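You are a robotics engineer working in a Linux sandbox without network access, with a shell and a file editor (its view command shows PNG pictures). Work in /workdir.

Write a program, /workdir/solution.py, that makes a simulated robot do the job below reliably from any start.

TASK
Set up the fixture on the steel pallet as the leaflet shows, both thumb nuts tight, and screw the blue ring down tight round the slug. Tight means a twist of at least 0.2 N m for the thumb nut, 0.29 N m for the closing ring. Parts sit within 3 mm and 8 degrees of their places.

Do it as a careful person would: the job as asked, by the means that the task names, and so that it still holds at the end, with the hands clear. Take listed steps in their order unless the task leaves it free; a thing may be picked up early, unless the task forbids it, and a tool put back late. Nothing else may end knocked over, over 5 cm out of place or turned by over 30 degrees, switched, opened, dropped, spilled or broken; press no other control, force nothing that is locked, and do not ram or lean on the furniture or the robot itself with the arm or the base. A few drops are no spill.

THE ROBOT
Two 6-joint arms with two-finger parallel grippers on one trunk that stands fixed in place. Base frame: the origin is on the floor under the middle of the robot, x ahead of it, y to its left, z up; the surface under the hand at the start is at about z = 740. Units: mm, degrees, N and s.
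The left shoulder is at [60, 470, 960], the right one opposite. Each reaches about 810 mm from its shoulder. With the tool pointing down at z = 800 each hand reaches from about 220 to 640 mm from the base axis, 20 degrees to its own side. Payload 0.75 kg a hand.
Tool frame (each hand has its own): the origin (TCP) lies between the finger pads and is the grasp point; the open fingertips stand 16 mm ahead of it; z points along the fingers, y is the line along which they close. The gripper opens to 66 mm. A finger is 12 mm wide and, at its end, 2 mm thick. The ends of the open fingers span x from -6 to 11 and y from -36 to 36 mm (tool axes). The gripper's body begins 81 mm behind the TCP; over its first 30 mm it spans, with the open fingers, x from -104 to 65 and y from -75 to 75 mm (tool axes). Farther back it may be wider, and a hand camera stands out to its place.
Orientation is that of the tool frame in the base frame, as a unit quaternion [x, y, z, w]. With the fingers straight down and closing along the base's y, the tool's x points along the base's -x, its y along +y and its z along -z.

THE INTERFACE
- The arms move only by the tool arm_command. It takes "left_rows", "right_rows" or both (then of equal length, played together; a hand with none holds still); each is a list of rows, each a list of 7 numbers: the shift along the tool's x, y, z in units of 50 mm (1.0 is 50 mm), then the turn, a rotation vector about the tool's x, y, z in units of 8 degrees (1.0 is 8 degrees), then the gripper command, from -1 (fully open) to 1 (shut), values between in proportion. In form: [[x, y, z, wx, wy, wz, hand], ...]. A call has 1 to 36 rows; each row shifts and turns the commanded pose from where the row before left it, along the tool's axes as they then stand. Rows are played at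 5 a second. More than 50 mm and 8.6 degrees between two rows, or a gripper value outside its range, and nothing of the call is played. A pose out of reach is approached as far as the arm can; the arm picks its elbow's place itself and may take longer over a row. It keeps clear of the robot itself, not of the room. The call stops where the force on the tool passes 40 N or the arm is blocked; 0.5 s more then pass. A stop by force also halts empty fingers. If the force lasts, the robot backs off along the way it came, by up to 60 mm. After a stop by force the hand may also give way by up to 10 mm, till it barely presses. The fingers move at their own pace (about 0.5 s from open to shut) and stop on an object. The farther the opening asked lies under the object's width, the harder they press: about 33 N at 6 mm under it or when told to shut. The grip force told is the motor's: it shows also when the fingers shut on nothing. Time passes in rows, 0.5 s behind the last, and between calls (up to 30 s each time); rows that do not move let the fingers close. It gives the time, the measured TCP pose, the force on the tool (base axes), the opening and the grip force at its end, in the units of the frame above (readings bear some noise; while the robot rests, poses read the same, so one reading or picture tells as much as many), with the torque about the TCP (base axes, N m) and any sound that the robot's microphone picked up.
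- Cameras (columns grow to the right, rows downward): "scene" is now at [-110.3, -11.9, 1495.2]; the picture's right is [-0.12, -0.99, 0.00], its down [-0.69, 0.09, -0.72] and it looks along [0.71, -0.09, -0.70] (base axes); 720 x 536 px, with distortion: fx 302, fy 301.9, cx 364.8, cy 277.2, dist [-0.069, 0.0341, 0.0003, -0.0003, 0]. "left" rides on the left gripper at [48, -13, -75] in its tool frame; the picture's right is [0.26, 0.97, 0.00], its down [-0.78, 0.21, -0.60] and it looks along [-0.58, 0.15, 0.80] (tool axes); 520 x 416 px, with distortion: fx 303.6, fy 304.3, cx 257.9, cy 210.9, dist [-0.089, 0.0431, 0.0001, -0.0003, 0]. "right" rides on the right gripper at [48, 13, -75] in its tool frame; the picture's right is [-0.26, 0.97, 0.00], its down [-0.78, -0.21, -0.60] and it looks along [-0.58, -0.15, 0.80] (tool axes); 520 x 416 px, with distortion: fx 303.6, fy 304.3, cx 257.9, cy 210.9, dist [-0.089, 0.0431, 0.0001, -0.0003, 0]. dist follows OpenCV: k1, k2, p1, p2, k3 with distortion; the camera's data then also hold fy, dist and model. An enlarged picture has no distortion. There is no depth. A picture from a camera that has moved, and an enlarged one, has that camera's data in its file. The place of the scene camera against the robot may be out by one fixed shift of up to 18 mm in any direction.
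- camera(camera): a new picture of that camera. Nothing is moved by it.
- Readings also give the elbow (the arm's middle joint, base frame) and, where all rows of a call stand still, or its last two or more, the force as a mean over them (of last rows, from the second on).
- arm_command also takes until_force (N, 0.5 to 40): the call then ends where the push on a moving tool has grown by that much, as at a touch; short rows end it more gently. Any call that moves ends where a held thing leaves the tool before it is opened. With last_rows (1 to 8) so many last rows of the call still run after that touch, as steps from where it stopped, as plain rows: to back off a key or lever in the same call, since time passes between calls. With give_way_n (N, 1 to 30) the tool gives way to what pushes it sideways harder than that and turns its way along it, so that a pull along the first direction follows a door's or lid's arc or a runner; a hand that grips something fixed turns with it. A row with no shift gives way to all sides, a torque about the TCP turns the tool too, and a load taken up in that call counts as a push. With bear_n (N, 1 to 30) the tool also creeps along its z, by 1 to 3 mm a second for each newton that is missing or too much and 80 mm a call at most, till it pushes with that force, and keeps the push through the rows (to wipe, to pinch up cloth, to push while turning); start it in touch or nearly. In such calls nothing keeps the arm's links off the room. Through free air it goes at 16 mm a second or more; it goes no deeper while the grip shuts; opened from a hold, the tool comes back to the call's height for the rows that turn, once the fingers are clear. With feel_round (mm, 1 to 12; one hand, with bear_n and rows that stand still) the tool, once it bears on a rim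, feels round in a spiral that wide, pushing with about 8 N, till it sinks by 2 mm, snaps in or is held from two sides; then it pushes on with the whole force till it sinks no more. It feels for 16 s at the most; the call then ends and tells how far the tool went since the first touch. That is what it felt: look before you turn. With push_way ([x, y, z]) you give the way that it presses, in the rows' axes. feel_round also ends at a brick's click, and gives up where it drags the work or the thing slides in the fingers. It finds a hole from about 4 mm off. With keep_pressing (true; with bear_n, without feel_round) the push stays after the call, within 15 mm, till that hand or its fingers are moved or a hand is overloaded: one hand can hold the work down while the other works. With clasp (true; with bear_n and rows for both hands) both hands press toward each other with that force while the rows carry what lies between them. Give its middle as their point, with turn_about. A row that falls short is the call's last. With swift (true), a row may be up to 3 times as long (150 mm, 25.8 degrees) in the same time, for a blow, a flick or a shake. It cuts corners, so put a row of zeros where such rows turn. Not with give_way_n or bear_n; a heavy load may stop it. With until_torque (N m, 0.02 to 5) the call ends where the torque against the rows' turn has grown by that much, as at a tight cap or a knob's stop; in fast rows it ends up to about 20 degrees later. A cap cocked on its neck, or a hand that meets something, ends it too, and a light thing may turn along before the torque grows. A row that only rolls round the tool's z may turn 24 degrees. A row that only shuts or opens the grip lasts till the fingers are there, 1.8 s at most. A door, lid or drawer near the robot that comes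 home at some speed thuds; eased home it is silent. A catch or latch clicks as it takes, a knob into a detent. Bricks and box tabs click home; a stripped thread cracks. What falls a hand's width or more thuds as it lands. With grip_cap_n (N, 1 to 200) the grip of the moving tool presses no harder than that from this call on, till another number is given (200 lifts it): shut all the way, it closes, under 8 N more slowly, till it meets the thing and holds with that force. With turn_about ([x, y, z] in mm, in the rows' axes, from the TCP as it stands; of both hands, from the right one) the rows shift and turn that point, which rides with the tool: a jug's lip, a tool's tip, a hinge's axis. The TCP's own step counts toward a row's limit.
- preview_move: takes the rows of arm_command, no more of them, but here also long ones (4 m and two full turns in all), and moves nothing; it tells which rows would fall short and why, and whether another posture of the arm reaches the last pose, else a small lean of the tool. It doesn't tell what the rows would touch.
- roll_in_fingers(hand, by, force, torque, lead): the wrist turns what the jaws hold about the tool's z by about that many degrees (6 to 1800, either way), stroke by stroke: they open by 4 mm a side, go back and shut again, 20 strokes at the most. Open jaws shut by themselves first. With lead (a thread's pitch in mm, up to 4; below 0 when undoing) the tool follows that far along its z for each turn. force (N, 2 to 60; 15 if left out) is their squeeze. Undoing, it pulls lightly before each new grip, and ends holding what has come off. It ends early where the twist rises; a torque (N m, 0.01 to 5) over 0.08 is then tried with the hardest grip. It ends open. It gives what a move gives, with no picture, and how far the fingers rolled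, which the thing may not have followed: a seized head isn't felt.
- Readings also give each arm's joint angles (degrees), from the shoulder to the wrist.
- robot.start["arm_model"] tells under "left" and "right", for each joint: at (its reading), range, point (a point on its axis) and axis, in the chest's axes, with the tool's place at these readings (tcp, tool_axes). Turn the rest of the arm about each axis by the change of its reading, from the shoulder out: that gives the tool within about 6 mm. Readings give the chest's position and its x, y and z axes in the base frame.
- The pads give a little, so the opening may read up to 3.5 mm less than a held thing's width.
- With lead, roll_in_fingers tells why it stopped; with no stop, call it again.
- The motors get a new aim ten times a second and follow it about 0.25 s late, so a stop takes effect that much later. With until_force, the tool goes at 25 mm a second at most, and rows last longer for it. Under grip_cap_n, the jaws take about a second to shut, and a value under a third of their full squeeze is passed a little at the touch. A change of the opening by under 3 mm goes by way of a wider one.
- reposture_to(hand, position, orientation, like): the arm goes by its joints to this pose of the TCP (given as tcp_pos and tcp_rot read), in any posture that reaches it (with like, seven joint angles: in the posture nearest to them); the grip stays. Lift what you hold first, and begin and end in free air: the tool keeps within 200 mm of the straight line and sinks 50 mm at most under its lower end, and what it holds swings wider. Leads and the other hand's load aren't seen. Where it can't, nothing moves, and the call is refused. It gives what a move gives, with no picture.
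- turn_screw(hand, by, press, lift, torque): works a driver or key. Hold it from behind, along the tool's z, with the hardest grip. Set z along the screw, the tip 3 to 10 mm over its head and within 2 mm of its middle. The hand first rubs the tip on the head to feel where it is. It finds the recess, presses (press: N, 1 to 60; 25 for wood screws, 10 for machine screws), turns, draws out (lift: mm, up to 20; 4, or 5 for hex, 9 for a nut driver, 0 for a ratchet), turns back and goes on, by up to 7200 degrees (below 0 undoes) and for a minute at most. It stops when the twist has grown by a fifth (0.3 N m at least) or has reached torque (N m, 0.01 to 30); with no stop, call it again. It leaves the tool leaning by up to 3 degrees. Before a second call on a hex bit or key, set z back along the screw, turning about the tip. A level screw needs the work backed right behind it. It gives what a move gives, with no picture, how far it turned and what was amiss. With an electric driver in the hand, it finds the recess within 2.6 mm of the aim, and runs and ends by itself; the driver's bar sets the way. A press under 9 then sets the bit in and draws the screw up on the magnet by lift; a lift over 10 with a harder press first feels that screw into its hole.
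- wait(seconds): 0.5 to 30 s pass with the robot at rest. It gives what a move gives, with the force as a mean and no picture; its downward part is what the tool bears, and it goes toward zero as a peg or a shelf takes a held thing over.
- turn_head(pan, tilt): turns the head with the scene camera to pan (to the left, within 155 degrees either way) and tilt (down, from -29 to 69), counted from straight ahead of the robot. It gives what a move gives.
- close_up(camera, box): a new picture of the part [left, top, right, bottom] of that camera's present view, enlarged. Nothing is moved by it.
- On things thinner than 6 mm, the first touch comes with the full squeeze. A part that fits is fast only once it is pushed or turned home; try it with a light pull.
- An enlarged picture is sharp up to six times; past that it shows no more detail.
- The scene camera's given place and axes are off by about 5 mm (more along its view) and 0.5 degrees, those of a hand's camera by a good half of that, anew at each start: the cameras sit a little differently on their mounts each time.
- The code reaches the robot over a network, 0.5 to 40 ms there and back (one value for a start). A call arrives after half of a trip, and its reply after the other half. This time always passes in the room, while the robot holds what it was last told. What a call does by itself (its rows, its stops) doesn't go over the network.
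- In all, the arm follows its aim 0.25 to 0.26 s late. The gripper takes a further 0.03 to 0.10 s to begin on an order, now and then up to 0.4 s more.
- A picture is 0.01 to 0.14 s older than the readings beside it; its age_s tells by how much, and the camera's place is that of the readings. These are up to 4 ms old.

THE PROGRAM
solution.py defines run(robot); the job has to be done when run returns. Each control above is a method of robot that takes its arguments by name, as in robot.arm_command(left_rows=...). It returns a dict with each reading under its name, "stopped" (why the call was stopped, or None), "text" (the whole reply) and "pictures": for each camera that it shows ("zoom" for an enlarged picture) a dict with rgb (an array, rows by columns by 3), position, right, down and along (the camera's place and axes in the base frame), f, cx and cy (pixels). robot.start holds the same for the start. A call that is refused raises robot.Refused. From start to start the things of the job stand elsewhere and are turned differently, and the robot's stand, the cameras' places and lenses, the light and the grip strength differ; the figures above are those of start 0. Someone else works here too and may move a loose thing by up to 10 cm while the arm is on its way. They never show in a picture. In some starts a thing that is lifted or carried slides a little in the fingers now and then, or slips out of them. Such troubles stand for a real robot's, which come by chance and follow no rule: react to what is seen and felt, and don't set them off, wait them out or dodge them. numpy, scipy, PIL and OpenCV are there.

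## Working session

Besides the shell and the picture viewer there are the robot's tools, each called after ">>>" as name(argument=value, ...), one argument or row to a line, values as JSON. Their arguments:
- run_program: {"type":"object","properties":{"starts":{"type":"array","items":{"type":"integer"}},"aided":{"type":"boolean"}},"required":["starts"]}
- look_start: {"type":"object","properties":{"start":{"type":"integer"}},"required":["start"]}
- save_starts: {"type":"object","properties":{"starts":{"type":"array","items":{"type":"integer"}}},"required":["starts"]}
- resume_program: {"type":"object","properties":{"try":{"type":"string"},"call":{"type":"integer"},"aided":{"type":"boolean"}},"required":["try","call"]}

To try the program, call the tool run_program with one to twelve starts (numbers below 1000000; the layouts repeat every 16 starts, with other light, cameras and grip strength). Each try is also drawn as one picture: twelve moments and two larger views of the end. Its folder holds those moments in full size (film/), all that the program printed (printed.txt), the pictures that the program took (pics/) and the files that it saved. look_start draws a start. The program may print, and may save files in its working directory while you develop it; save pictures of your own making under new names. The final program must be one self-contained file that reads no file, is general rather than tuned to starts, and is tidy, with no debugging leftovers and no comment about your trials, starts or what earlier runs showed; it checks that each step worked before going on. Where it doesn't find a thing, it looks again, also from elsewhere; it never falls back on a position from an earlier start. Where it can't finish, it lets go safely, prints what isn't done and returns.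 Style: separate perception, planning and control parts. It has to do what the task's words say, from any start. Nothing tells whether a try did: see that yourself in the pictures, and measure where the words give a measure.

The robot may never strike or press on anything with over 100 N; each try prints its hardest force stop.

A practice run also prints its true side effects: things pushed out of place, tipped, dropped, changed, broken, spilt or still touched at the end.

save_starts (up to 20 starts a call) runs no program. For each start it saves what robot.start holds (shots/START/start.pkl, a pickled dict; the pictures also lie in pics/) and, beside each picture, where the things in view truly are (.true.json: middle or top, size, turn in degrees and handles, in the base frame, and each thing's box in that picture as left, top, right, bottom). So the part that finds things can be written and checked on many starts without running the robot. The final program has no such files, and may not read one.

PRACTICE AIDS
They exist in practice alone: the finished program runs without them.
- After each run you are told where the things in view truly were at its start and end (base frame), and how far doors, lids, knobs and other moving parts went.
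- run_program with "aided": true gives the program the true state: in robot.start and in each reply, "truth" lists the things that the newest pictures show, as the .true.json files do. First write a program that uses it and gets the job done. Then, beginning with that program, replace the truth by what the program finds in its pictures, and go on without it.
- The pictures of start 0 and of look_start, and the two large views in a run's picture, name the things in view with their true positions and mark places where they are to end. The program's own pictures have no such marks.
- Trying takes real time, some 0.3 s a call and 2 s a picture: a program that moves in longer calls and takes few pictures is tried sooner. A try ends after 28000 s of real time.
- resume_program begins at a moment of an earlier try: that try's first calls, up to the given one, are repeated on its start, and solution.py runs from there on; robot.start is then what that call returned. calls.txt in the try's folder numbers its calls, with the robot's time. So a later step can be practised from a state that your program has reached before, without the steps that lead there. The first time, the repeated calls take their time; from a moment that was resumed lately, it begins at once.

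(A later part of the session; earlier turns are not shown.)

```bash
cd /workdir; cat src/c_vision.py
```

```text
# =====================================================================================
# PERCEPTION
# =====================================================================================

class Body:
    """A shape at a pose in the world; sigma tells how uncertain the pose of a loose one is."""

    def __init__(self, kind, pose, shape=None):
        self.kind, self.pose, self.shape = kind, pose, shape or SHAPES[kind]
        self.sigma, self.loose, self.seen = None, False, 0.7

    @property
    def middle(self):
        return carry(self.pose, self.shape.middle)

    @property
    def axis(self):
        return self.pose[:3, 2]

    @property
    def skin(self):
        return carry(self.pose, self.shape.skin)

    def distance(self, points):
        return self.shape.distance(carry(inverse(self.pose), points))

    def at(self, pose):
        return Body(self.kind, pose, self.shape)


class View:
    """An undistorted picture and the pose of its camera."""

    BINS = 12

    def __init__(self, picture):
        self.rgb = np.ascontiguousarray(picture['rgb'])
        self.f, self.centre = picture['f'], np.array([picture['cx'], picture['cy']])
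        axes = np.array([picture['right'], picture['down'], picture['along']], float).T
        u, _, vt = np.linalg.svd(axes)
        self.pose = frame(u @ vt, picture['position'])
        self.size = np.array(self.rgb.shape[1::-1])
        self.tone = cv2.GaussianBlur(np.log(self.rgb.astype(np.float32) + 30), (0, 0), 0.8)
        self._maps, self._padded = {}, (None, None)

    @property
    def eye(self):
        return self.pose[:3, 3]

    def project(self, points):
        local = (points - self.eye) @ self.pose[:3, :3]
        depth = np.maximum(local[..., 2], 1e-3)
        return local[..., :2] / depth[..., None] * self.f + self.centre, depth

    def rays(self, pixels):
        flat = (np.asarray(pixels, float) - self.centre) / self.f
        return np.concatenate([flat, np.ones(flat.shape[:-1] + (1,))], -1) @ self.pose[:3, :3].T

    def on_level(self, pixels, z):
        rays = self.rays(pixels)
        return self.eye + rays * ((z - self.eye[2]) / rays[..., 2:])

    def contains(self, pixels, margin=3):
        return ((pixels > margin) & (pixels < self.size - 1 - margin)).all(-1)

    def sample(self, image, pixels):
        pixels = np.asarray(pixels, np.float32)
        return cv2.remap(image, pixels, None, cv2.INTER_LINEAR, borderMode=cv2.BORDER_REPLICATE)

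    def edge_maps(self, cell):
        """How much like an edge each cell of so many pixels looks, for each direction."""
        if 1 not in self._maps:
            gx, gy = (cv2.Scharr(self.tone, cv2.CV_32F, 1 - k, k, scale=1 / 32) for k in (0, 1))
            xx, xy, yy = (cv2.GaussianBlur((a * b).mean(2), (0, 0), 0.8) for a, b in ((gx, gx), (gx, gy), (gy, gy)))
            sharp = np.sqrt(np.hypot(xx - yy, 2 * xy))
            sharp = (sharp - 0.6 * cv2.GaussianBlur(sharp, (0, 0), 3)).clip(0)
            strength = sharp / (sharp + 0.008)
            way = np.arctan2(2 * xy, xx - yy)
            self._maps[1] = np.stack([strength * np.cos(way - np.float32(2 * np.pi * k / self.BINS)).clip(0) ** 4
                                      for k in range(self.BINS)])
        if cell not in self._maps:
            kernel = cv2.getStructuringElement(cv2.MORPH_ELLIPSE, (cell // 2 * 2 + 1,) * 2)
            self._maps[cell] = np.stack([cv2.GaussianBlur(cv2.dilate(m, kernel), (0, 0), cell / 3)[::cell, ::cell]
                                         for m in self._maps[1]])
        return self._maps[cell]

    def slide(self, pixels, bins, weights, reach, cell):
        """Sums of the edge likeness of some points, for all shifts of up to reach cells across the picture."""
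        if self._padded[0] != (reach, cell):
            maps = np.pad(self.edge_maps(cell), ((0, 0), (reach, reach), (reach, reach)), constant_values=0.15)
            self._padded = (reach, cell), np.lib.stride_tricks.sliding_window_view(maps, (2 * reach + 1,) * 2, (1, 2))
        windows = self._padded[1]
        u, v = np.round(pixels / cell).astype(int).clip(0, np.array(windows.shape[2:0:-1]) - 1).T
        return np.tensordot(weights.astype(np.float32), windows[bins, v, u], 1)


class Trace:
    """The edge points of a body that a view should show, with other bodies in the way."""

    def __init__(self, view, body, others=(), margin=3):
        points, tangents, weights = body.shape.outline(carry(inverse(body.pose), view.eye))
        self.view, self.body, self.total = view, body, weights.sum()
        world = carry(body.pose, points)
        pixels, depth = view.project(world)
        keep = np.flatnonzero(view.contains(pixels, margin) & (depth > 15))
        for other in others:
            if other is not body and len(keep):
                keep = keep[~hidden(world[keep], view.eye, other)]
        self.local, self.weights, self.pixels = points[keep], weights[keep], pixels[keep]
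        self.scale = view.f / depth[keep]
        along = view.project(world[keep] + 0.1 * tangents[keep] @ body.pose[:3, :3].T)[0] - self.pixels
        self.normals = unit(along)[:, ::-1] * (1, -1)

    def __len__(self):
        return len(self.weights)

    @property
    def bins(self):
        angles = np.arctan2(self.normals[:, 1], self.normals[:, 0])
        return np.round(angles / np.pi * View.BINS).astype(int) % View.BINS

    def match(self, reach_mm, reach_px):
        """Finds for each point the likeliest sharp edge across it."""
        reach = np.minimum(reach_px + reach_mm * self.scale, 40)
        steps = np.arange(-int(reach.max()) - 4, int(reach.max()) + 5)
        across = self.pixels[:, None] + steps[:, None] * self.normals[:, None]
        along = self.normals[:, None, ::-1] * (1.2, -1.2)
        tone = sum(self.view.sample(self.view.tone, across + k * along) for k in (-1, 0, 1)) / 3
        slope = np.sqrt(((tone[:, 2:] - tone[:, :-2]) ** 2).mean(2)) / 2
        before, here, after = slope[:, 2:-4], slope[:, 3:-3], slope[:, 4:-2]
        sharp = here - 0.7 * np.minimum(slope[:, :-6], slope[:, 6:])
        strength = (sharp / (sharp.clip(0) + 0.012)).clip(0) * ((here >= before) & (here > after))
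        steps = steps[4:-4]
        merit = strength * np.exp(-(steps / reach[:, None]) ** 2) * (np.abs(steps) <= reach[:, None])
        rows, best = np.arange(len(self)), merit.argmax(1)
        a, b, c = before[rows, best], here[rows, best], after[rows, best]
        self.offsets = steps[best] + (0.5 * (c - a) / np.maximum(2 * b - a - c, 1e-9)).clip(-0.5, 0.5)
        self.strength = np.where(merit[rows, best] > 0, strength[rows, best], 0)
        self.found = self.pixels + self.offsets[:, None] * self.normals
        return self

    def support(self):
        """The weight of the points that lie on an edge of the picture."""
        if not len(self):
            return 0.0
        self.match(0.25, 1.2)
        close = np.exp(-(self.offsets / (0.9 + 0.22 * self.scale)) ** 2)
        return float((self.weights * close * ((self.strength - 0.12) / 0.3).clip(0, 1)).sum())


def hidden(points, eye, body):
    ways = unit(eye - points)
    rel = body.middle - points
    beside = np.linalg.norm(rel - ways * (rel * ways).sum(1, keepdims=True).clip(0), axis=1)
    result = np.zeros(len(points), bool)
    near = np.flatnonzero(beside < body.shape.radius)
    if len(near) and not (body.kind == 'palm' and norm(eye - body.middle) < body.shape.radius):
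        back = inverse(body.pose)
        starts, eye = carry(back, points[near] + 2.5 * ways[near]), carry(back, eye)
        result[near] = np.any([solid.blocks(starts, eye, 0.3) for solid in body.shape.solids], axis=0)
    return result


class Freedom:
    """Bodies and views that may move together in a fit, and how far that is expected."""

    def __init__(self, members, about, sigma, axes=None):
        self.members, self.about = list(members), np.array(about, float)
        self.twist = np.zeros(6)
        basis = np.kron(np.eye(2), np.eye(3) if axes is None else axes)
        self.covariance = basis @ (np.diag(sigma ** 2) if sigma.ndim == 1 else sigma) @ basis.T
        self.information = np.linalg.inv(self.covariance)

    def holds(self, member):
        return any(member is m for m in self.members)

    def move(self, twist):
        motion = screw(twist, self.about)
        for member in self.members:
            member.pose = motion @ member.pose
        self.about = self.about + twist[:3]
        self.twist = self.twist + twist

    def state(self):
        return [member.pose for member in self.members], self.twist, self.about, self.covariance

    def restore(self, state):
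        poses, self.twist, self.about, self.covariance = state
        for member, pose in zip(self.members, poses):
            member.pose = pose

    def surprise(self):
        return float(self.twist @ self.information @ self.twist)


FINE = ((0.7, 2.0), (0.4, 1.5), (0.3, 1.2))
WIDE = ((2.0, 4.0), (1.2, 3.0)) + FINE


def fit(views, bodies, freedoms, others=(), rounds=WIDE):
    """Moves the freedoms until the bodies' edges lie on those of the views."""
    fit_pairs([(view, body, others) for view in views for body in bodies], freedoms, rounds)


def fit_pairs(pairs, freedoms, rounds):
    prior = np.zeros((6 * len(freedoms),) * 2)
    for i, freedom in enumerate(freedoms):
        prior[6 * i:6 * i + 6, 6 * i:6 * i + 6] = freedom.information
    normal = prior
    for reach_mm, reach_px in rounds:
        traces = [Trace(view, body, others) for view, body, others in pairs
                  if any(f.holds(view) != f.holds(body) for f in freedoms)]
        traces = [trace.match(reach_mm, reach_px) for trace in traces if len(trace) > 3]
        for width in (0.8, 0.5, 0.35):
            normal, pull = prior.copy(), -prior @ np.concatenate([f.twist for f in freedoms])
            for trace in traces:
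                view, points = trace.view, carry(trace.body.pose, trace.local)
                pixels, depth = view.project(points)
                misses = ((trace.found - pixels) * trace.normals).sum(1)
                slant = (trace.normals * (pixels - view.centre)).sum(1, keepdims=True)
                push = np.hstack([trace.normals * view.f, -slant]) / depth[:, None] @ view.pose[:3, :3].T
                rows = np.hstack([(f.holds(trace.body) - f.holds(view))
                                  * np.hstack([push, np.cross(points - f.about, push)]) for f in freedoms])
                tolerance = width * (reach_px + reach_mm * trace.scale)
                weights = trace.weights * trace.strength / (1 + (misses / tolerance) ** 2) ** 2
                weights = weights / (0.8 + 0.3 * trace.scale) ** 2
                normal += rows.T @ (rows * weights[:, None])
                pull += rows.T @ (weights * misses)
            step = np.linalg.solve(normal, pull)
            for i, freedom in enumerate(freedoms):
                freedom.move(step[6 * i:6 * i + 6])
    covariance = np.linalg.inv(normal)
    for i, freedom in enumerate(freedoms):
        freedom.covariance = covariance[6 * i:6 * i + 6, 6 * i:6 * i + 6]


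def agreement(views, body, others=()):
    """The share of a body's visible edges that the views confirm, and the share that is visible."""
    traces = [Trace(view, body, others) for view in views]
    shown = sum(trace.weights.sum() for trace in traces)
    visible = max(trace.weights.sum() / max(trace.total, 1) for trace in traces)
    return sum(trace.support() for trace in traces) / max(shown, 8), visible


def best_shifts(view, bodies, others, reach_mm, count=1, cell_mm=1.0):
    """The shifts across the view that best lay the bodies' edges on the picture's."""
    traces = [t for t in (Trace(view, body, others) for body in bodies) if len(t)]
    if not traces:
        return []
    scale = np.median(np.concatenate([trace.scale for trace in traces]))
    cell = int(np.clip(round(scale * cell_mm), 2, 8))
    reach = int(reach_mm * scale / cell) + 1
    sums = sum(view.slide(trace.pixels, trace.bins, trace.weights, reach, cell) for trace in traces)
    sums = sums / max(sum(trace.weights.sum() for trace in traces), 20)
    rows, columns = np.nonzero(sums >= cv2.dilate(sums, np.ones((5, 5))))
    middle = np.mean(np.vstack([trace.pixels for trace in traces]), 0)
    result = []
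    for i in np.argsort(-sums[rows, columns])[:count]:
        rays = view.rays([middle, middle + cell * np.array([columns[i] - reach, rows[i] - reach])])
        result.append((float(sums[rows[i], columns[i]]), (unit(rays[1]) * norm(rays[0]) - rays[0]) * view.f / scale))
    return result


def best_twists(view, traces, freedom, trials, random, cell=4):
    """Twists of a freedom, which holds the view, that lay the traces well on the picture's edges."""
    points = np.vstack([carry(trace.body.pose, trace.local) for trace in traces])
    bins, weights = (np.concatenate([getattr(trace, name) for trace in traces]) for name in ('bins', 'weights'))
    step = len(points) // 400 + 1
    points, bins, weights = points[::step], bins[::step], weights[::step] * step

    def pixels(twist):
        return view.project(carry(inverse(screw(twist, freedom.about)), points))[0]

    drift = np.stack([(pixels(1e-3 * way) - pixels(0 * way)).mean(0) / 1e-3 for way in np.eye(6)], 1)
    doubt = drift @ freedom.covariance @ drift.T
    gain = freedom.covariance @ drift.T @ np.linalg.inv(doubt)
    reach = int(min(3.5 * np.sqrt(doubt.diagonal().max()) / cell + 3, 24))
    found = []
    for trial in [np.zeros(6), *random.multivariate_normal(np.zeros(6), freedom.covariance, trials)]:
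        trial = trial - gain @ drift @ trial
        sums = view.slide(pixels(trial), bins, weights, reach, cell)
        row, column = np.unravel_index(sums.argmax(), sums.shape)
        found.append((sums.max(), trial + gain @ (cell * np.array([column - reach, row - reach]))))
    chosen = []
    for _, twist in sorted(found, key=lambda entry: -entry[0]):
        if len(chosen) < 2 + trials // 50 and all(np.abs(pixels(twist) - pixels(other)).mean() > 2 for other in chosen):
            chosen.append(twist)
    return chosen
```

```bash
cd /workdir; cat src/d_survey.py
```

```text
def stitch(views, f):
    """One picture from several that were taken from the same place."""
    corners = np.vstack([(np.array([(4, 4), view.size - 5]) - view.centre) / view.f * f for view in views])
    low, high = corners.min(0), corners.max(0)
    grid = np.stack(np.meshgrid(*(np.arange(a, b) for a, b in zip(low, high))), -1)
    total, weights = np.zeros(grid.shape[:2] + (3,), np.float32), np.zeros(grid.shape[:2], np.float32)
    for view in views:
        pixels = grid / f * view.f + view.centre
        weight = np.minimum(pixels, view.size - 1 - pixels).min(-1).clip(0, 12).astype(np.float32)
        colours = view.sample(cv2.GaussianBlur(view.rgb, (0, 0), 0.4 * view.f / f), pixels).astype(np.float32)
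        shared = (weight > 0) & (weights > 0)
        if shared.any():
            colours *= np.median((total[shared] / weights[shared, None] + 1) / (colours[shared] + 1))
        total += colours * weight[..., None]
        weights += weight
    right, down, along = views[0].pose[:3, :3].T
    return View(dict(rgb=(total / weights.clip(1e-3)[..., None]).clip(0, 255).astype(np.uint8), f=f,
                     cx=-low[0], cy=-low[1], right=right, down=down, along=along, position=views[0].eye))


def blur(image, size):
    """A wide Gaussian blur, worked out on a smaller copy."""
    step = max(1.0, size / 3)
    small = cv2.resize(image, None, fx=1 / step, fy=1 / step, interpolation=cv2.INTER_AREA)
    return cv2.resize(cv2.GaussianBlur(small, (0, 0), size / step), image.shape[::-1], interpolation=cv2.INTER_CUBIC)


def colour_maps(view, wood):
    """How well each pixel has each colour of the kit, given the colour of the wood in that light."""
    rgb = np.log((cv2.GaussianBlur(view.rgb, (0, 0), 0.8).astype(np.float32) + 4) / (wood + 4).astype(np.float32))
    light, cool, red = rgb.mean(2), rgb[..., 2] - rgb[..., 0], rgb[..., 0] - rgb[..., 1]

    def ramp(values, zero, one):
        return ((values - zero) / (one - zero)).clip(0, 1)

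    return dict(blue=ramp(cool, 0.75, 1.1) * ramp(light, -2.4, -1.9),
                gold=ramp(cool, -0.3, -0.55) * ramp(light, -2.2, -1.7),
                black=ramp(light, -0.9, -1.3) * ramp(cool, 1.1, 0.8) * ramp(cool, -0.8, -0.5),
                steel=ramp(cool, 0.08, 0.2) * ramp(cool, 0.95, 0.7) * ramp(light, -1.3, -0.9) * ramp(red, 0.1, 0.04),
                paper=ramp(cool, 0.12, 0.25) * ramp(cool, 0.95, 0.7) * ramp(light, -0.05, 0.1),
                wood=ramp(np.abs(cool + 0.03), 0.3, 0.18) * ramp(light, -1.1, -0.8))


COLOUR = dict(pallet='steel', holder='blue', riser='gold', chuck='steel', ring='blue', slug='steel',
              jaw='black', nut='gold', pin='steel')
CLEAR_SCORE = dict(pallet=0.45, holder=0.7, riser=0.75, chuck=0.7, ring=0.66, slug=0.6, jaw=0.65, nut=0.7, pin=0.6)


def face_points(view, body, others):
    """Pixels of the body's skin that should show its own colour; bare metal shows it facing up."""
    skin = body.skin
    if COLOUR[body.kind] == 'steel':
        skin = skin[body.distance(skin + 2.5 * Z) > 2.2]
    skin = skin[::max(1, len(skin) // 120)]
    if len(skin) and body.kind not in ('jaw', 'ring'):
        skin = skin + 0.12 * (skin.mean(0) - skin)
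    for other in others:
        if other is not body and len(skin):
            skin = skin[~hidden(skin, view.eye, other)]
    return view.project(skin)[0]


def colour_share(view, colours, body, others):
    pixels = face_points(view, body, others)
    pixels = pixels[view.contains(pixels)]
    return float(view.sample(colours[COLOUR[body.kind]], pixels[None]).mean()) if len(pixels) > 2 else 0.0


def stances(kind, level):
    """Ways that a part may rest, as turns about its middle: the plain ones first, then the odd ones."""
    if kind in ROUND_KINDS:
        rod = kind in ('pin', 'slug')
        tilts = ((0,), (90,), (70,)) if rod else ((0,), (18, 34, 48, 180), (65, 90, 115, 135, 155))
        steps = {0: 1, 180: 1, 90: 18 if rod else 24}
        yaws = lambda tilt: np.linspace(0, 180 if rod and tilt == 90 else 360, steps.get(tilt, 16), endpoint=False)
        return [turn(Z, yaw) @ turn(Y, tilt) for tilt in tilts[level] for yaw in yaws(tilt)]
    if kind == 'jaw':
        tilts = ([turn(X, 0)], [turn(X, 90), turn(X, -90)],
                 [turn(X, 180)] + [turn(X, -90) @ turn(Z, roll) for roll in (-35, 35)])[level]
        return [turn(Z, yaw) @ tilt for tilt in tilts for yaw in range(0, 360, 15)]
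    tilts = ([turn(X, 0)], [turn(axis, sign * angle) for axis, angle in ((Y, 12), (X, 22)) for sign in (-1, 1)],
             [turn(X, 90), turn(X, -90), turn(X, 38), turn(X, -38), turn(X, 160), turn(X, -160)])[level]
    return [turn(Z, yaw) @ tilt for tilt in tilts for yaw in range(0, 180, 5)]


def grounds_among(bodies):
    return [body for body in bodies if body.shape.deck is not None and not body.loose]


def ground_levels(points, grounds):
    """The height of the bench or of the highest of the grounds under each point."""
    floor = np.full(len(points), BENCH_Z)
    for ground in grounds:
        local = carry(inverse(ground.pose), points)
        local[:, 2] = ground.shape.deck - 4
        inside = ground.shape.solids[0].distance(local) < -0.8
        floor = np.where(inside, np.maximum(floor, ground.pose[2, 3] + ground.shape.deck), floor)
    return floor


def rest_height(body, grounds):
    """How far a body is above where it would first touch the ground."""
    skin = body.skin
    return float((skin[:, 2] - ground_levels(skin, grounds)).min())


def rest_poses(body, eye, grounds):
    """The places along the line of sight where a body could rest: on a ground or beside it."""
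    way = unit(body.middle - eye)
    way = way / -way[2]
    start = shift(way * (body.skin[:, 2].min() - BENCH_Z)) @ body.pose
    lifts = np.arange(0.0, 46.0, 2.0)
    heights = np.array([rest_height(body.at(shift(-way * lift) @ start), grounds) for lift in lifts])
    free = heights > -1.5
    firsts = np.flatnonzero(free & ~np.r_[False, free[:-1]])
    poses = [shift(-way * (lifts[i] - heights[i] * (heights[i] < 2.5))) @ start for i in firsts]
    return poses or [body.pose]


def overlap(body, others):
    """How deep a body lies in any of the others."""
    skin = body.skin
    near = [other for other in others if other is not body
            and norm(other.middle - body.middle) < other.shape.radius + body.shape.radius]
    return max([0.0] + [-min(other.distance(skin).min(), body.distance(other.skin).min()) for other in near])


def cover(view, bodies):
    """A mask of the pixels that the bodies take up."""
    mask = np.zeros(view.rgb.shape[:2], np.uint8)
    for body in bodies:
        for solid in body.shape.solids:
            skin = body.shape.skin[solid.distance(body.shape.skin) < 0.5]
            pixels = view.project(carry(body.pose, skin))[0].clip(-5000, 5000)
            cv2.fillConvexPoly(mask, cv2.convexHull(pixels.round().astype(np.int32)), 1)
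    return mask


class Finder:
    """Looks for parts in one view of the bench."""

    def __init__(self, view, board=None, refuted=()):
        self.view, self.board, self.refuted = view, board, refuted
        self.scale = view.f / norm(view.on_level(view.size / 2, BOARD_Z) - view.eye)
        self.colours = colour_maps(view, self.wood_colour())
        self.paper = self.printed_sheets()
        self.bench = self.bench_top()
        self.claimed = np.zeros(view.rgb.shape[:2], np.float32)

    def wood_colour(self):
        grid = np.stack(np.meshgrid(np.linspace(-1, 1, 40), np.linspace(-1, 1, 24)), -1).reshape(-1, 2)
        if self.board:
            pixels = self.view.project(carry(self.board.pose, np.c_[grid * (BOARD_SIZE / 2 - 15), 0 * grid[:, 0]]))[0]
        else:
            pixels = self.view.size / 2 * (1 + 0.6 * grid)
        return np.median(self.view.sample(self.view.rgb, pixels[None])[0], axis=0)

    def printed_sheets(self):
        """A mask of the leaflets, whose pictures look like parts."""
        sheets = np.zeros(self.view.rgb.shape[:2], np.uint8)
        white = cv2.morphologyEx((self.colours['paper'] > 0.5).astype(np.uint8), cv2.MORPH_CLOSE, np.ones((5, 5)))
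        for contour in cv2.findContours(white, cv2.RETR_EXTERNAL, cv2.CHAIN_APPROX_SIMPLE)[0]:
            if cv2.contourArea(contour) > (50 * self.scale) ** 2 and contour[:, 0, 1].min() < 0.06 * self.view.size[1]:
                cv2.fillConvexPoly(sheets, cv2.convexHull(contour), 1)
        return sheets

    def bench_top(self):
        """A mask of the bench, with all that stands on it."""
        wood = (np.maximum(self.colours['wood'], self.colours['gold']) > 0.5).astype(np.uint8)
        wood = cv2.morphologyEx(cv2.morphologyEx(wood, cv2.MORPH_OPEN, np.ones((3, 3))), cv2.MORPH_CLOSE, np.ones((7, 7)))
        contour = max(cv2.findContours(wood, cv2.RETR_EXTERNAL, cv2.CHAIN_APPROX_SIMPLE)[0], key=cv2.contourArea)
        return cv2.fillConvexPoly(np.zeros_like(wood), cv2.convexHull(contour), 1)

    def off_board(self, points):
        if not self.board:
            return np.zeros(len(points))
        return (np.abs(carry(inverse(self.board.pose), points)[:, :2]) - BOARD_SIZE / 2).max(1).clip(0)

    def spots(self, kind, known, count=5):
        """Points round which the part's colour gathers and no known thing accounts for it."""
        taken = cover(self.view, [body for body in known if body.kind != 'board'])
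        colour = self.colours[COLOUR[kind]] * cv2.erode(self.bench & ~(taken | self.paper), np.ones((5, 5)))
        size = dict(nut=7, jaw=11, ring=16, holder=16).get(kind, 24) * self.scale
        mass = blur(colour, size) - 0.8 * blur(colour, 2.5 * size)
        rows, columns = np.nonzero((mass >= cv2.dilate(mass, np.ones((int(2 * size) + 1,) * 2))) & (mass > 0.04))
        points = self.view.on_level(np.stack([columns, rows], 1), BOARD_Z + 10)
        return points[np.argsort(-mass[rows, columns] / (1 + (self.off_board(points) / 70) ** 2))][:count]

    def grid(self, step):
        """Points all over the bench near the board. Polished rods mirror the wood and make no spots."""
        half = BOARD_SIZE / 2 + 110
        xy = np.stack(np.meshgrid(*(np.arange(-h, h + step / 2, step) for h in half)), -1).reshape(-1, 2)
        points = carry(self.board.pose, np.c_[xy, np.full(len(xy), 10.0)])
        return points[self.view.contains(self.view.project(points)[0], 10)]

    def credit(self, body, known):
        """How believable a pose is by its colour and its place, from 0 to 1."""
        foot = self.view.project(body.middle * (1, 1, 0) + Z * body.skin[:, 2].min())[0][None, None]
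        if self.view.sample(self.paper, foot).any() or overlap(body, known) > 12:
            return 0.0
        colour = colour_share(self.view, self.colours, body, known)
        far = np.clip((self.off_board(body.middle[None])[0] - 45) / 40, 0, 1)
        pixels = Trace(self.view, body).pixels
        borrowed = self.view.sample(self.claimed, pixels[None]).mean() if len(pixels) else 0.0
        doubts = sum(other.kind == body.kind and norm(other.middle - body.middle) < 8
                     and abs(other.axis @ body.axis) > 0.97 for other in self.refuted)
        return min(1.0, 0.45 + 0.8 * colour) * (1 - 0.25 * far) * min(1.0, 1.15 - 0.7 * borrowed) * 0.8 ** doubts

    def guesses(self, kind, level, known):
        """Rough poses of a part, the likeliest first."""
        view, shape, rod = self.view, SHAPES[kind], kind in ('pin', 'slug')
        points, reach = (self.grid(90), 52) if rod else (self.spots(kind, known), 8 + 0.4 * shape.radius)
        result = []
        for point, stance in itertools.product(points, stances(kind, level)):
            body, way = Body(kind, shift(point) @ stance @ shift(-shape.middle)), unit(point - view.eye)
            body.pose = shift(way / way[2] * (BOARD_Z - 10 * (level > 0) - body.skin[:, 2].min())) @ body.pose
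            cell = 0.9 + shape.radius / 70
            for score, move in best_shifts(view, [body], [], reach, 5 if rod and not level else 2, cell):
                move = move - way * move[2] / way[2]
                result.append((score, body.at(shift(move) @ body.pose)))
        result = sorted(result, key=lambda entry: -entry[0])[:120]
        result = sorted([(score * self.credit(body, known), body) for score, body in result], key=lambda entry: -entry[0])
        chosen = []
        for score, body in result:
            if score and sum(norm(body.middle - other.middle) < 15 for other in chosen) < (6 if level else 2):
                chosen.append(body)
        return chosen[:12]

    def refine(self, rough, level, known):
        """Fits a rough pose, keeping the part on its ground; gives the best score and body."""
        view, best = self.view, (0.0, rough)
        grounds = grounds_among(known)
        tilt = 0.05 if level == 0 else 10
        for pose in rest_poses(rough, view.eye, grounds):
            body = rough.at(pose)
            for rounds in (WIDE[:3], FINE):
                fit([view], [body], [Freedom([body], body.middle, spread((6, 6, 0.1), (tilt, tilt, 8)))], known, rounds)
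                body.pose = min(rest_poses(body, view.eye, grounds), key=lambda p: gap(p, body.pose)[0])
            share, visible = agreement([view], body, known)
            score = share * visible / (0.75 + 0.25 * visible) * self.credit(body, known) * (overlap(body, known) < 3.5)
            best = max(best, (score - 0.03 * level, body), key=lambda entry: entry[0])
        return best

    def polish(self, best, level, known):
        """Tries the fit again from poses round the best one."""
        for axis, angle in itertools.product((X, Y, Z), (-1, 1)):
            body = best[1]
            rough = body.at(turn(body.pose[:3, :3] @ axis, angle * 250 / body.shape.radius, body.middle) @ body.pose)
            best = max(best, self.refine(rough, level, known), key=lambda entry: entry[0])
        return best

    def find_in(self, seat, known):
        """The likeliest pose of a part in the guide of a seat, with its score."""
        view, best = self.view, (0.0, None)
        for height in np.arange(0, seat.entry + 3, 4.0):
            body = Body(seat.kind, shift(height * Z) @ seat.pose)
            fit([view], [body], [Freedom([body], body.middle, spread((0.4, 0.4, 2.5), 1.0))], known)
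            colour = colour_share(view, self.colours, body, known)
            best = max(best, (agreement([view], body, known)[0] * min(1.0, 0.3 + colour), body), key=lambda entry: entry[0])
        return best

    def find(self, kind, known):
        """The likeliest pose of a part of this kind that is not among the known things, with its score."""
        best, sure = (0.0, None), CLEAR_SCORE[kind]
        self.claimed[:] = 0
        for body in known:
            for pixel in Trace(self.view, body, known).pixels:
                cv2.circle(self.claimed, tuple(pixel.round().astype(int)), round(1.5 * self.scale), 1.0, -1)
        for level in range(3):
            found = (0.0, None)
            for rough in self.guesses(kind, level, known):
                found = max(found, self.refine(rough, level, known), key=lambda entry: entry[0])
                if found[0] > sure + 0.06:
                    break
            if level and found[0] > max(0.3, best[0] - 0.15):
                found = self.polish(found, level, known)
            best = max(best, found, key=lambda entry: entry[0])
            if best[0] > sure:
                break
        return best


def locate_kit(view):
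    """Finds the pallet and the board, and corrects the view's pose by their known sizes."""
    finder, start, best = Finder(view), view.pose, (0.0,)
    for rough in finder.guesses('pallet', 0, [])[:4]:
        for climb in (0, 14, -14):
            view.pose = shift(Z * climb) @ start
            pixel = finder.view.project(shift(Z * climb)[:3, 3] + rough.middle)[0]
            middle = view.on_level(pixel, BOARD_Z + rough.shape.middle[2])
            pallet = rough.at(shift(middle - rough.middle) @ rough.pose)
            fit([view], [pallet], [Freedom([pallet], middle, spread((6, 6, 0.01), (0.01, 0.01, 5)))])
            board = Body('board', pallet.pose)
            move = best_shifts(view, [board], [pallet], 45, cell_mm=2.0)[0][1]
            board.pose = shift(view.on_level(view.project(board.pose[:3, 3] + move)[0], BOARD_Z) * (1, 1, 0)
                               - board.pose[:3, 3] * (1, 1, 0)) @ board.pose
            freedoms = [Freedom([body], body.middle, spread((15, 15, 0.01), (0.01, 0.01, 2))) for body in (pallet, board)]
            freedoms.append(Freedom([view], view.eye, spread((0.01, 0.01, 12), (0.4, 0.4, 0.01))))
            fit([view], [pallet, board], freedoms, [pallet], ((4, 4),) + WIDE)
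            score = min(agreement([view], body, [pallet])[0] for body in (pallet, board))
            best = max(best, (score, view.pose, pallet, board), key=lambda entry: entry[0])
        if best[0] > 0.65:
            break
    view.pose = best[1] if best[0] else start
    return best[2:] if best[0] > 0.45 else None


class Terrain:
    """How high unknown things beside the board may stand, judged by their outlines in one view."""

    CELL = 5.0

    def __init__(self, finder, known):
        view, colours = finder.view, finder.colours
        strange = (np.maximum(colours['wood'], colours['gold']) < 0.4) & (cv2.erode(finder.bench, np.ones((15, 15))) > 0)
        strange = (strange | (finder.paper > 0)) & (cv2.dilate(cover(view, known), np.ones((9, 9))) == 0)
        strange = cv2.morphologyEx(strange.astype(np.uint8), cv2.MORPH_OPEN, np.ones((3, 3)))
        gap_px = int(14 * finder.scale)
        strange = cv2.morphologyEx(strange, cv2.MORPH_CLOSE, np.ones((gap_px, 3)))
        self.corner = finder.board.middle[:2] - 480
        xy = self.corner + self.CELL * np.stack(np.meshgrid(np.arange(192), np.arange(192), indexing='ij'), -1)
        feet = view.project(np.dstack([xy, np.full(xy.shape[:2], BENCH_Z)]))[0]
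        rising = view.contains(feet)
        self.heights = np.zeros(xy.shape[:2], np.float32)
        for height in range(0, 280, 6):
            pixels = view.project(np.dstack([xy, np.full(xy.shape[:2], BENCH_Z + height)]))[0]
            rising &= view.sample(strange, pixels) > 0
            self.heights[rising] = height + 6
        tall = cv2.dilate(self.heights * (self.heights > 14), np.ones((3, 3)))
        inward = cv2.distanceTransform((tall > 0).astype(np.uint8), cv2.DIST_L2, 3) * self.CELL
        self.heights = BENCH_Z + np.minimum(tall, 10 + 3.5 * inward)

    def clearance(self, points):
        cells = ((points[:, :2] - self.corner) / self.CELL).round().astype(int).clip(0, 191)
        heights = self.heights[cells[:, 0], cells[:, 1]]
        return (points[:, 2] - heights) * np.where(heights > BENCH_Z, 0.6, 1.0)
```

```bash
cd /workdir; cat src/e_world.py src/f_kinematics.py
```

```text
class World:
    """What the robot knows of the bench, and the looking that keeps it true.

    The pallet fixes the frame: the scene camera is set by it, and the arms learn where they
    are in it from what their cameras see.
    """

    WORK_AREA = np.array([(205, -430, 750), (205, 470, 750), (690, -430, 770), (690, 470, 770)], float)
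    KIT = ('riser', 'chuck', 'ring', 'slug', 'jaw', 'jaw', 'nut', 'nut', 'pin', 'pin')

    def __init__(self, link):
        self.link = link
        self.pallet = self.board = self.terrain = self.scene_pose = None
        self.bodies, self.refuted = [], []
        self.random = np.random.default_rng(0)

    @property
    def fixture(self):
        """The pallet with all that has been fitted to it."""
        return [self.pallet] + [body for body in self.bodies if body.kind in self.KIT and not body.loose]

    # ---- the scene camera

    def scene_view(self, point, zoom=6.0):
        view = self.link.close_up('scene', zoom, carry(inverse(self.scene_pose), point))
        view.pose = self.scene_pose
        return view

    def mosaic(self, columns=3, rows=2, widen=1.0):
        """A sharp picture of the whole work area."""
        ways = carry(inverse(self.scene_pose), self.WORK_AREA)
        ways = ways[:, :2] / ways[:, 2:]
        middle, span = (ways.max(0) + ways.min(0)) / 2, np.ptp(ways, axis=0) * widen
        lens = self.link.robot.start['pictures']['scene']
        full = np.array(lens['rgb'].shape[1::-1]) / lens['f']
        zoom = min(6.0, *(0.95 * full * (columns, rows) / span))
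        grid = itertools.product(np.arange(rows) - (rows - 1) / 2, np.arange(columns) - (columns - 1) / 2)
        tiles = [self.link.close_up('scene', zoom, np.r_[middle + 0.93 * full / zoom * (i, j), 1]) for j, i in grid]
        view = stitch(tiles, 1500)
        view.pose = self.scene_pose
        return view

    def find_kit(self, pan, tilt, widen):
        """Turns the head to the bench, and finds the pallet and the board; gives the picture."""
        self.link.call('turn_head', pan=pan, tilt=tilt)
        self.scene_pose = self.link.close_up('scene').pose
        view = self.mosaic(round(3 * widen), round(2 * widen), widen)
        found = locate_kit(view)
        if found:
            self.pallet, self.board = found
            self.scene_pose, self.bodies = view.pose, list(found)
            self.pallet.seen = agreement([view], self.pallet, self.bodies)[0]
            return view

    def survey(self, view, seats=()):
        """Brings the world up to date with a picture of the whole bench; parts may be in these seats."""
        finder = Finder(view, self.board, self.refuted)
        self.follow_pallet(finder)
        for body in [body for body in self.bodies if body.loose or body.kind == 'holder']:
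            if agreement([view], body, self.bodies)[0] < 0.8 * body.seen:
                self.bodies.remove(body)
        if not any(body.kind == 'holder' for body in self.bodies):
            self.admit(view, *finder.find('holder', self.bodies), 0.5)
        for seat in seats:
            if seat.kind in self.missing() and not any(seat.guides(body) for body in self.bodies):
                self.admit(view, *finder.find_in(seat, self.bodies), 0.5)
        for kind in self.missing():
            self.admit(view, *finder.find(kind, self.bodies), 0.36)
        self.terrain = Terrain(finder, self.bodies)

    def follow_pallet(self, finder):
        """Finds the pallet anew, should it have been moved."""
        view, pallet = finder.view, self.pallet
        freedom = Freedom(self.fixture, pallet.middle, spread((3, 3, 0.001), (0.001, 0.001, 2)))
        if agreement([view], pallet, self.bodies)[0] < 0.6 * pallet.seen:
            score, found = finder.find('pallet', [self.board])
            if score > CLEAR_SCORE['pallet'] and found.axis[2] > 0.999:
                yaw = wrapped(bearing(found.pose[:3, 0]) - bearing(pallet.pose[:3, 0]), 180)
                freedom.move(np.r_[(found.middle - pallet.middle)[:2], 0, 0, 0, np.radians(yaw)])
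                freedom.twist = np.zeros(6)
        fit([view], self.fixture, [freedom], self.bodies)

    def admit(self, view, score, body, least):
        """Notes a thing that was found, if its score is high enough."""
        if score > least:
            body.seen = agreement([view], body, self.bodies)[0]
            self.bodies.append(body)
            if body.kind in self.KIT:
                self.put(body, 1.5)

    def refute(self, body):
        """Forgets a part, and makes the next survey doubt its pose."""
        self.bodies.remove(body)
        self.refuted.append(body)

    def missing(self):
        kinds = list(self.KIT)
        for body in self.bodies:
            if body.kind in kinds:
                kinds.remove(body.kind)
        return kinds

    def put(self, body, sigma):
        """Notes a loose part, whose place is known to so many mm."""
        level = min(abs(body.axis[2] - 1), abs(body.axis[2] + 1)) < 1e-4
        body.sigma = spread((sigma, sigma, 0.3), (0.2, 0.2, 3)) if level else spread(sigma, 300 / body.shape.radius)
        body.loose = True

    # ---- the hand cameras

    def calibrate_camera(self, arm):
        """Finds how the hand's camera truly sits, by the edges of the fingers at two openings."""
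        shots = []
        for opening in (14.0, 46.0):
            arm.set_opening(opening)
            shots.append((self.link.close_up(arm.side), arm.bodies(np.eye(4))[:2]))
        best = (-1.0, arm.mount)
        for offset in [0 * Z] + [sign * 3.0 * axis for axis in (X, Y) for sign in (-1, 1)]:
            for view, _ in shots:
                view.pose = shift(offset) @ arm.mount
            freedom = Freedom([view for view, _ in shots], arm.mount[:3, 3] + offset, spread(2.5, 0.3))
            freedom.twist[:3] = offset
            pairs = [(view, finger, fingers) for view, fingers in shots for finger in fingers]
            fit_pairs(pairs, [freedom], ((3, 5),) + WIDE)
            best = max(best, (sum(Trace(*pair).support() for pair in pairs), shots[0][0].pose), key=lambda entry: entry[0])
        arm.mount = best[1]

    def look(self, arm, focus, zoom=2.2, overhead=False):
        """Corrects the arm, its load and the parts in view by new pictures round a point."""
        camera = arm.pose @ arm.mount
        views = [self.link.close_up(arm.side)]
        if zoom:
            views.append(self.link.close_up(arm.side, zoom, carry(inverse(camera), focus)))
        for view in views:
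            view.pose = camera
        return Sighting(self, arm, views, [self.scene_view(focus)] if overhead else [])

    def confirm(self, arm, part):
        """Looks at a loose part with a hand's camera, and makes sure that it is there."""
        sighting = self.look(arm, part.middle)
        if sighting.share(part) < 0.68 or part.sigma[3] > 0.01:
            sighting.seek(part, sighting.nearby(part), max(4.0, overlap(part, self.bodies) + 1))
        if sighting.share(part) < 0.45:
            self.refute(part)
            raise Setback(f'the {part.kind} is not where it was')

    def scan(self, arm):
        """Looks for the missing parts in the wide picture of a hand's camera."""
        sighting = self.look(arm, self.pallet.middle, zoom=None)
        finder = Finder(sighting.views[0], self.board, self.refuted)
        for kind in self.missing():
            self.admit(finder.view, *finder.find(kind, self.bodies + sighting.gripper), 0.45)

    # ---- room to move

    def clearance(self, points, margins, skip=()):
        """By how much the points keep their margins from everything; 25 mm is the most that is told."""
        gaps = np.minimum(self.terrain.clearance(points), trunk_distance(points))
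        low = points[:, 2] < BOARD_Z + 140
        for body in self.bodies:
            if body not in skip and low.any():
                near = low & (np.linalg.norm(points - body.middle, axis=1) < body.shape.radius + 35)
                if near.any():
                    gaps[near] = np.minimum(gaps[near], body.distance(points[near]))
        return min(25.0, float((gaps - margins).min()))


class Sighting:
    """Pictures from one pose of a hand, fitted together with all that they show."""

    def __init__(self, world, arm, views, overhead):
        self.world, self.arm, self.views, self.overhead = world, arm, views, overhead
        self.gripper = arm.bodies(arm.pose)
        self.others = world.bodies + self.gripper
        self.riders = views + self.gripper + [arm.load] * bool(arm.load)
        self.things = [body for body in world.bodies if body is not arm.load
                       and any(len(Trace(view, body, self.others)) > 5 for view in views[:1] + overhead)]
        self.align()
        self.refine()

    def traces(self):
        return [trace for trace in (Trace(self.views[0], body, self.others) for body in self.things) if len(trace)]

    def quality(self):
        """The share of all edges in the wide picture that it confirms."""
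        traces = self.traces()
        return sum(trace.support() for trace in traces) / max(sum(trace.weights.sum() for trace in traces), 20)

    def search(self, calibration, trials):
        """The best match of the wide picture that a calibration allows: its merit, the hand's freedom and state."""
        hand = Freedom(self.riders, self.arm.pose[:3, 3], calibration.doubt(self.arm.q))
        home, traces = hand.state(), self.traces()
        best = (-np.inf, hand, home)
        for twist in [np.zeros(6)] + (best_twists(self.views[0], traces, hand, trials, self.world.random) if traces else []):
            if best[0] == -np.inf or norm((twist - best[2][1]) / spread(1.5, 0.5)) > 1:
                hand.move(twist)
                fit(self.views[:1], self.things, [hand], self.others, WIDE[:4])
                merit = sum(trace.support() for trace in self.traces()) - 0.5 * hand.surprise()
                best = max(best, (merit, hand, hand.state()), key=lambda entry: entry[0])
                hand.restore(home)
        return best

    def align(self):
        """Moves the hand to where the wide picture best matches; if the match is poor, doubts the calibration."""
        arm = self.arm
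        sigma = np.sqrt(np.diag(arm.calibration.doubt(arm.q))) / spread(4.0, 1.0)
        merit, self.hand, state = self.search(arm.calibration, int(np.clip(40 * (sigma ** 2).sum(), 10, 250)))
        home = self.hand.state()
        self.hand.restore(state)
        if self.quality() < 0.6:
            self.hand.restore(home)
            doubted = arm.calibration.doubted()
            wide_merit, wide_hand, wide_state = self.search(doubted, 250)
            if wide_merit > 1.15 * merit + 8:
                arm.calibration, self.hand, state = doubted, wide_hand, wide_state
            self.hand.restore(state)

    def refine(self):
        arm, load, tool = self.arm, self.arm.load, self.gripper[2]
        freedoms = [self.hand] + [Freedom([body], body.middle, body.sigma) for body in self.things if body.sigma is not None]
        for view in self.overhead:
            freedoms.append(Freedom([view], view.eye, spread(0.3, 0.001)))
            freedoms.append(Freedom(self.world.fixture, self.world.pallet.middle, spread((0.4, 0.4, 0.001), (0.001, 0.001, 0.2))))
        if load:
            self.seek_load()
            freedoms.append(Freedom([load], carry(tool.pose, 9 * Z), load.sigma, tool.pose[:3, :3]))
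        fit(self.views + self.overhead, self.things + [load] * bool(load), freedoms, self.others, WIDE[1:])
        arm.calibration.learn(arm.q, self.hand.twist, self.hand.covariance)
        if load:
            arm.hold = inverse(tool.pose) @ load.pose

    def seek_load(self):
        """Finds the held part in the fingers, where it may have slid or turned."""
        load, tool = self.arm.load, self.gripper[2].pose
        start, best = load.pose, (-1.0, load.pose)
        for slide, angle in [(0 * Z, 0)] + [(way * k, 0) for way in (X, -X, Z, -Z) for k in (3.5,)] + [(0 * Z, -7), (0 * Z, 7)]:
            load.pose = tool @ shift(slide) @ turn(Y, angle, 9 * Z) @ inverse(tool) @ start
            freedom = Freedom([load], carry(tool, 9 * Z), load.sigma, tool[:3, :3])
            fit(self.views[-1:], [load], [freedom], self.others, WIDE[:4])
            share = agreement(self.views[-1:], load, self.others)[0]
            best = max(best, (share, load.pose), key=lambda entry: entry[0])
            if share > 0.72:
                break
        load.pose = best[1]

    def nearby(self, part):
        """Poses that a loose part may have instead of the one noted."""
        view, poses = self.views[0], []
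        way = unit(part.middle - view.eye)
        for _, move in best_shifts(view, [part], self.others, 25, 4, 1.5):
            poses.append(shift(move - way * move[2] / min(way[2], -0.3)) @ part.pose)
        if part.sigma[3] > 0.01:
            angle = 280 / part.shape.radius
            poses += [turn(axis, sign * angle, carry(pose, part.shape.middle)) @ pose
                      for pose in poses[:2] for axis in (X, Y) for sign in (-1, 1)]
        return poses

    def seek(self, part, poses, deepest=np.inf):
        """Gives a part the best of some poses, each fitted to the pictures, that lie no deeper than this in other things."""
        views, start = self.views + self.overhead, part.pose

        def merit():
            return sum(Trace(view, part, self.others).support() for view in views) * agreement(views, part, self.others)[0]

        best = (1.1 * merit(), start)
        for part.pose in poses:
            fit(views, [part], [Freedom([part], part.middle, part.sigma)], self.others)
            if overlap(part, self.world.bodies) < deepest:
                best = max(best, (merit(), part.pose), key=lambda entry: entry[0])
        part.pose = best[1]

    def share(self, body):
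        """The share of a body's edges in view that the hand's pictures confirm."""
        return agreement(self.views, body, self.others)[0]


# =====================================================================================
# CONTROL
# =====================================================================================

class Chain:
    """Kinematics of one arm: waist, shoulder, elbow, forearm roll, wrist pitch, wrist roll."""

    def __init__(self, model, chest):
        points = np.array(model['point']) + chest
        self.shoulder, elbow, wrist = points[1], points[3], points[5]
        self.lengths = norm(elbow - self.shoulder), norm(wrist - elbow), norm(model['tcp'] + chest - wrist)
        hand = np.sign(model['axis'][0][2])
        crook = angle_between(elbow - self.shoulder, wrist - elbow) - model['at'][3]
        self.signs = np.array([hand, 1, 1, hand, 1, hand])
        self.zeros = np.array([0, -crook, crook, 0, 0, 0])

    def from_reading(self, angles):
        return np.delete(angles, 2) * self.signs + self.zeros

    def links(self, q):
        upper, fore, hand = self.lengths
        steps = ((self.shoulder, Z), (0 * Z, Y), (upper * Z, Y), (fore * Z, Z), (0 * Z, Y), (0 * Z, Z))
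        poses = [np.eye(4)]
        for (offset, axis), angle in zip(steps, q):
            poses.append(poses[-1] @ shift(offset) @ turn(axis, angle))
        return poses[1:] + [poses[-1] @ shift(hand * Z)]

    def forward(self, q):
        return self.links(q)[-1]

    def jacobian(self, q, back=0.0):
        """The twist for a degree of each joint, at a point so far behind the TCP."""
        links = self.links(q)
        axes = np.array([link[:3, k] for link, k in zip(links, (2, 1, 1, 2, 1, 2))])
        levers = carry(links[-1], -back * Z) - np.array([link[:3, 3] for link in links[:6]])
        return np.radians(np.hstack([np.cross(axes, levers), axes]).T)

    def wrist(self, poses):
        return poses[..., :3, 3] - self.lengths[2] * poses[..., :3, 2] - self.shoulder

    @staticmethod
    def least_bend(wrist):
        """The elbow stays clear of its stretch, and bends more for a low wrist, as the shoulder nears its stop."""
        droop = np.degrees(np.arccos(wrist[..., 2] / np.linalg.norm(wrist, axis=-1)))
        return np.maximum(15.0, 1.7 * (droop - 75))

    def slack(self, poses):
        """How much farther the wrist could go from the shoulder."""
        wrist = self.wrist(poses)
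        return sum(self.lengths[:2]) * np.cos(np.radians(self.least_bend(wrist) / 2)) - np.linalg.norm(wrist, axis=-1)

    def solve(self, poses, elbow_offset=0.0):
        """Joint angles of poses; one out of reach is approached as far as the arm can."""
        (upper, fore, _), wrist = self.lengths, self.wrist(poses)
        x, y, z = np.moveaxis(wrist, -1, 0)
        cosine = (x * x + y * y + z * z - upper ** 2 - fore ** 2) / (2 * upper * fore)
        bend = np.maximum(np.arccos(np.clip(cosine, -1, 1)), np.radians(self.least_bend(wrist) + elbow_offset))
        lift = np.arctan2(np.hypot(x, y), z) - np.arctan2(fore * np.sin(bend), upper + fore * np.cos(bend))
        waist, slope = np.arctan2(y, x), lift + bend
        row_x, row_y, row_z = np.moveaxis(poses[..., :3, :3], (-2, -1), (0, 1))
        out, side = np.cos(waist) * row_x + np.sin(waist) * row_y, np.cos(waist) * row_y - np.sin(waist) * row_x
        below, ahead = np.cos(slope) * out - np.sin(slope) * row_z, np.sin(slope) * out + np.cos(slope) * row_z
        return np.degrees(np.stack([waist, lift, bend, np.arctan2(side[2], below[2]), np.arccos(np.clip(ahead[2], -1, 1)),
                                    np.arctan2(ahead[1], -ahead[0])], -1))
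```

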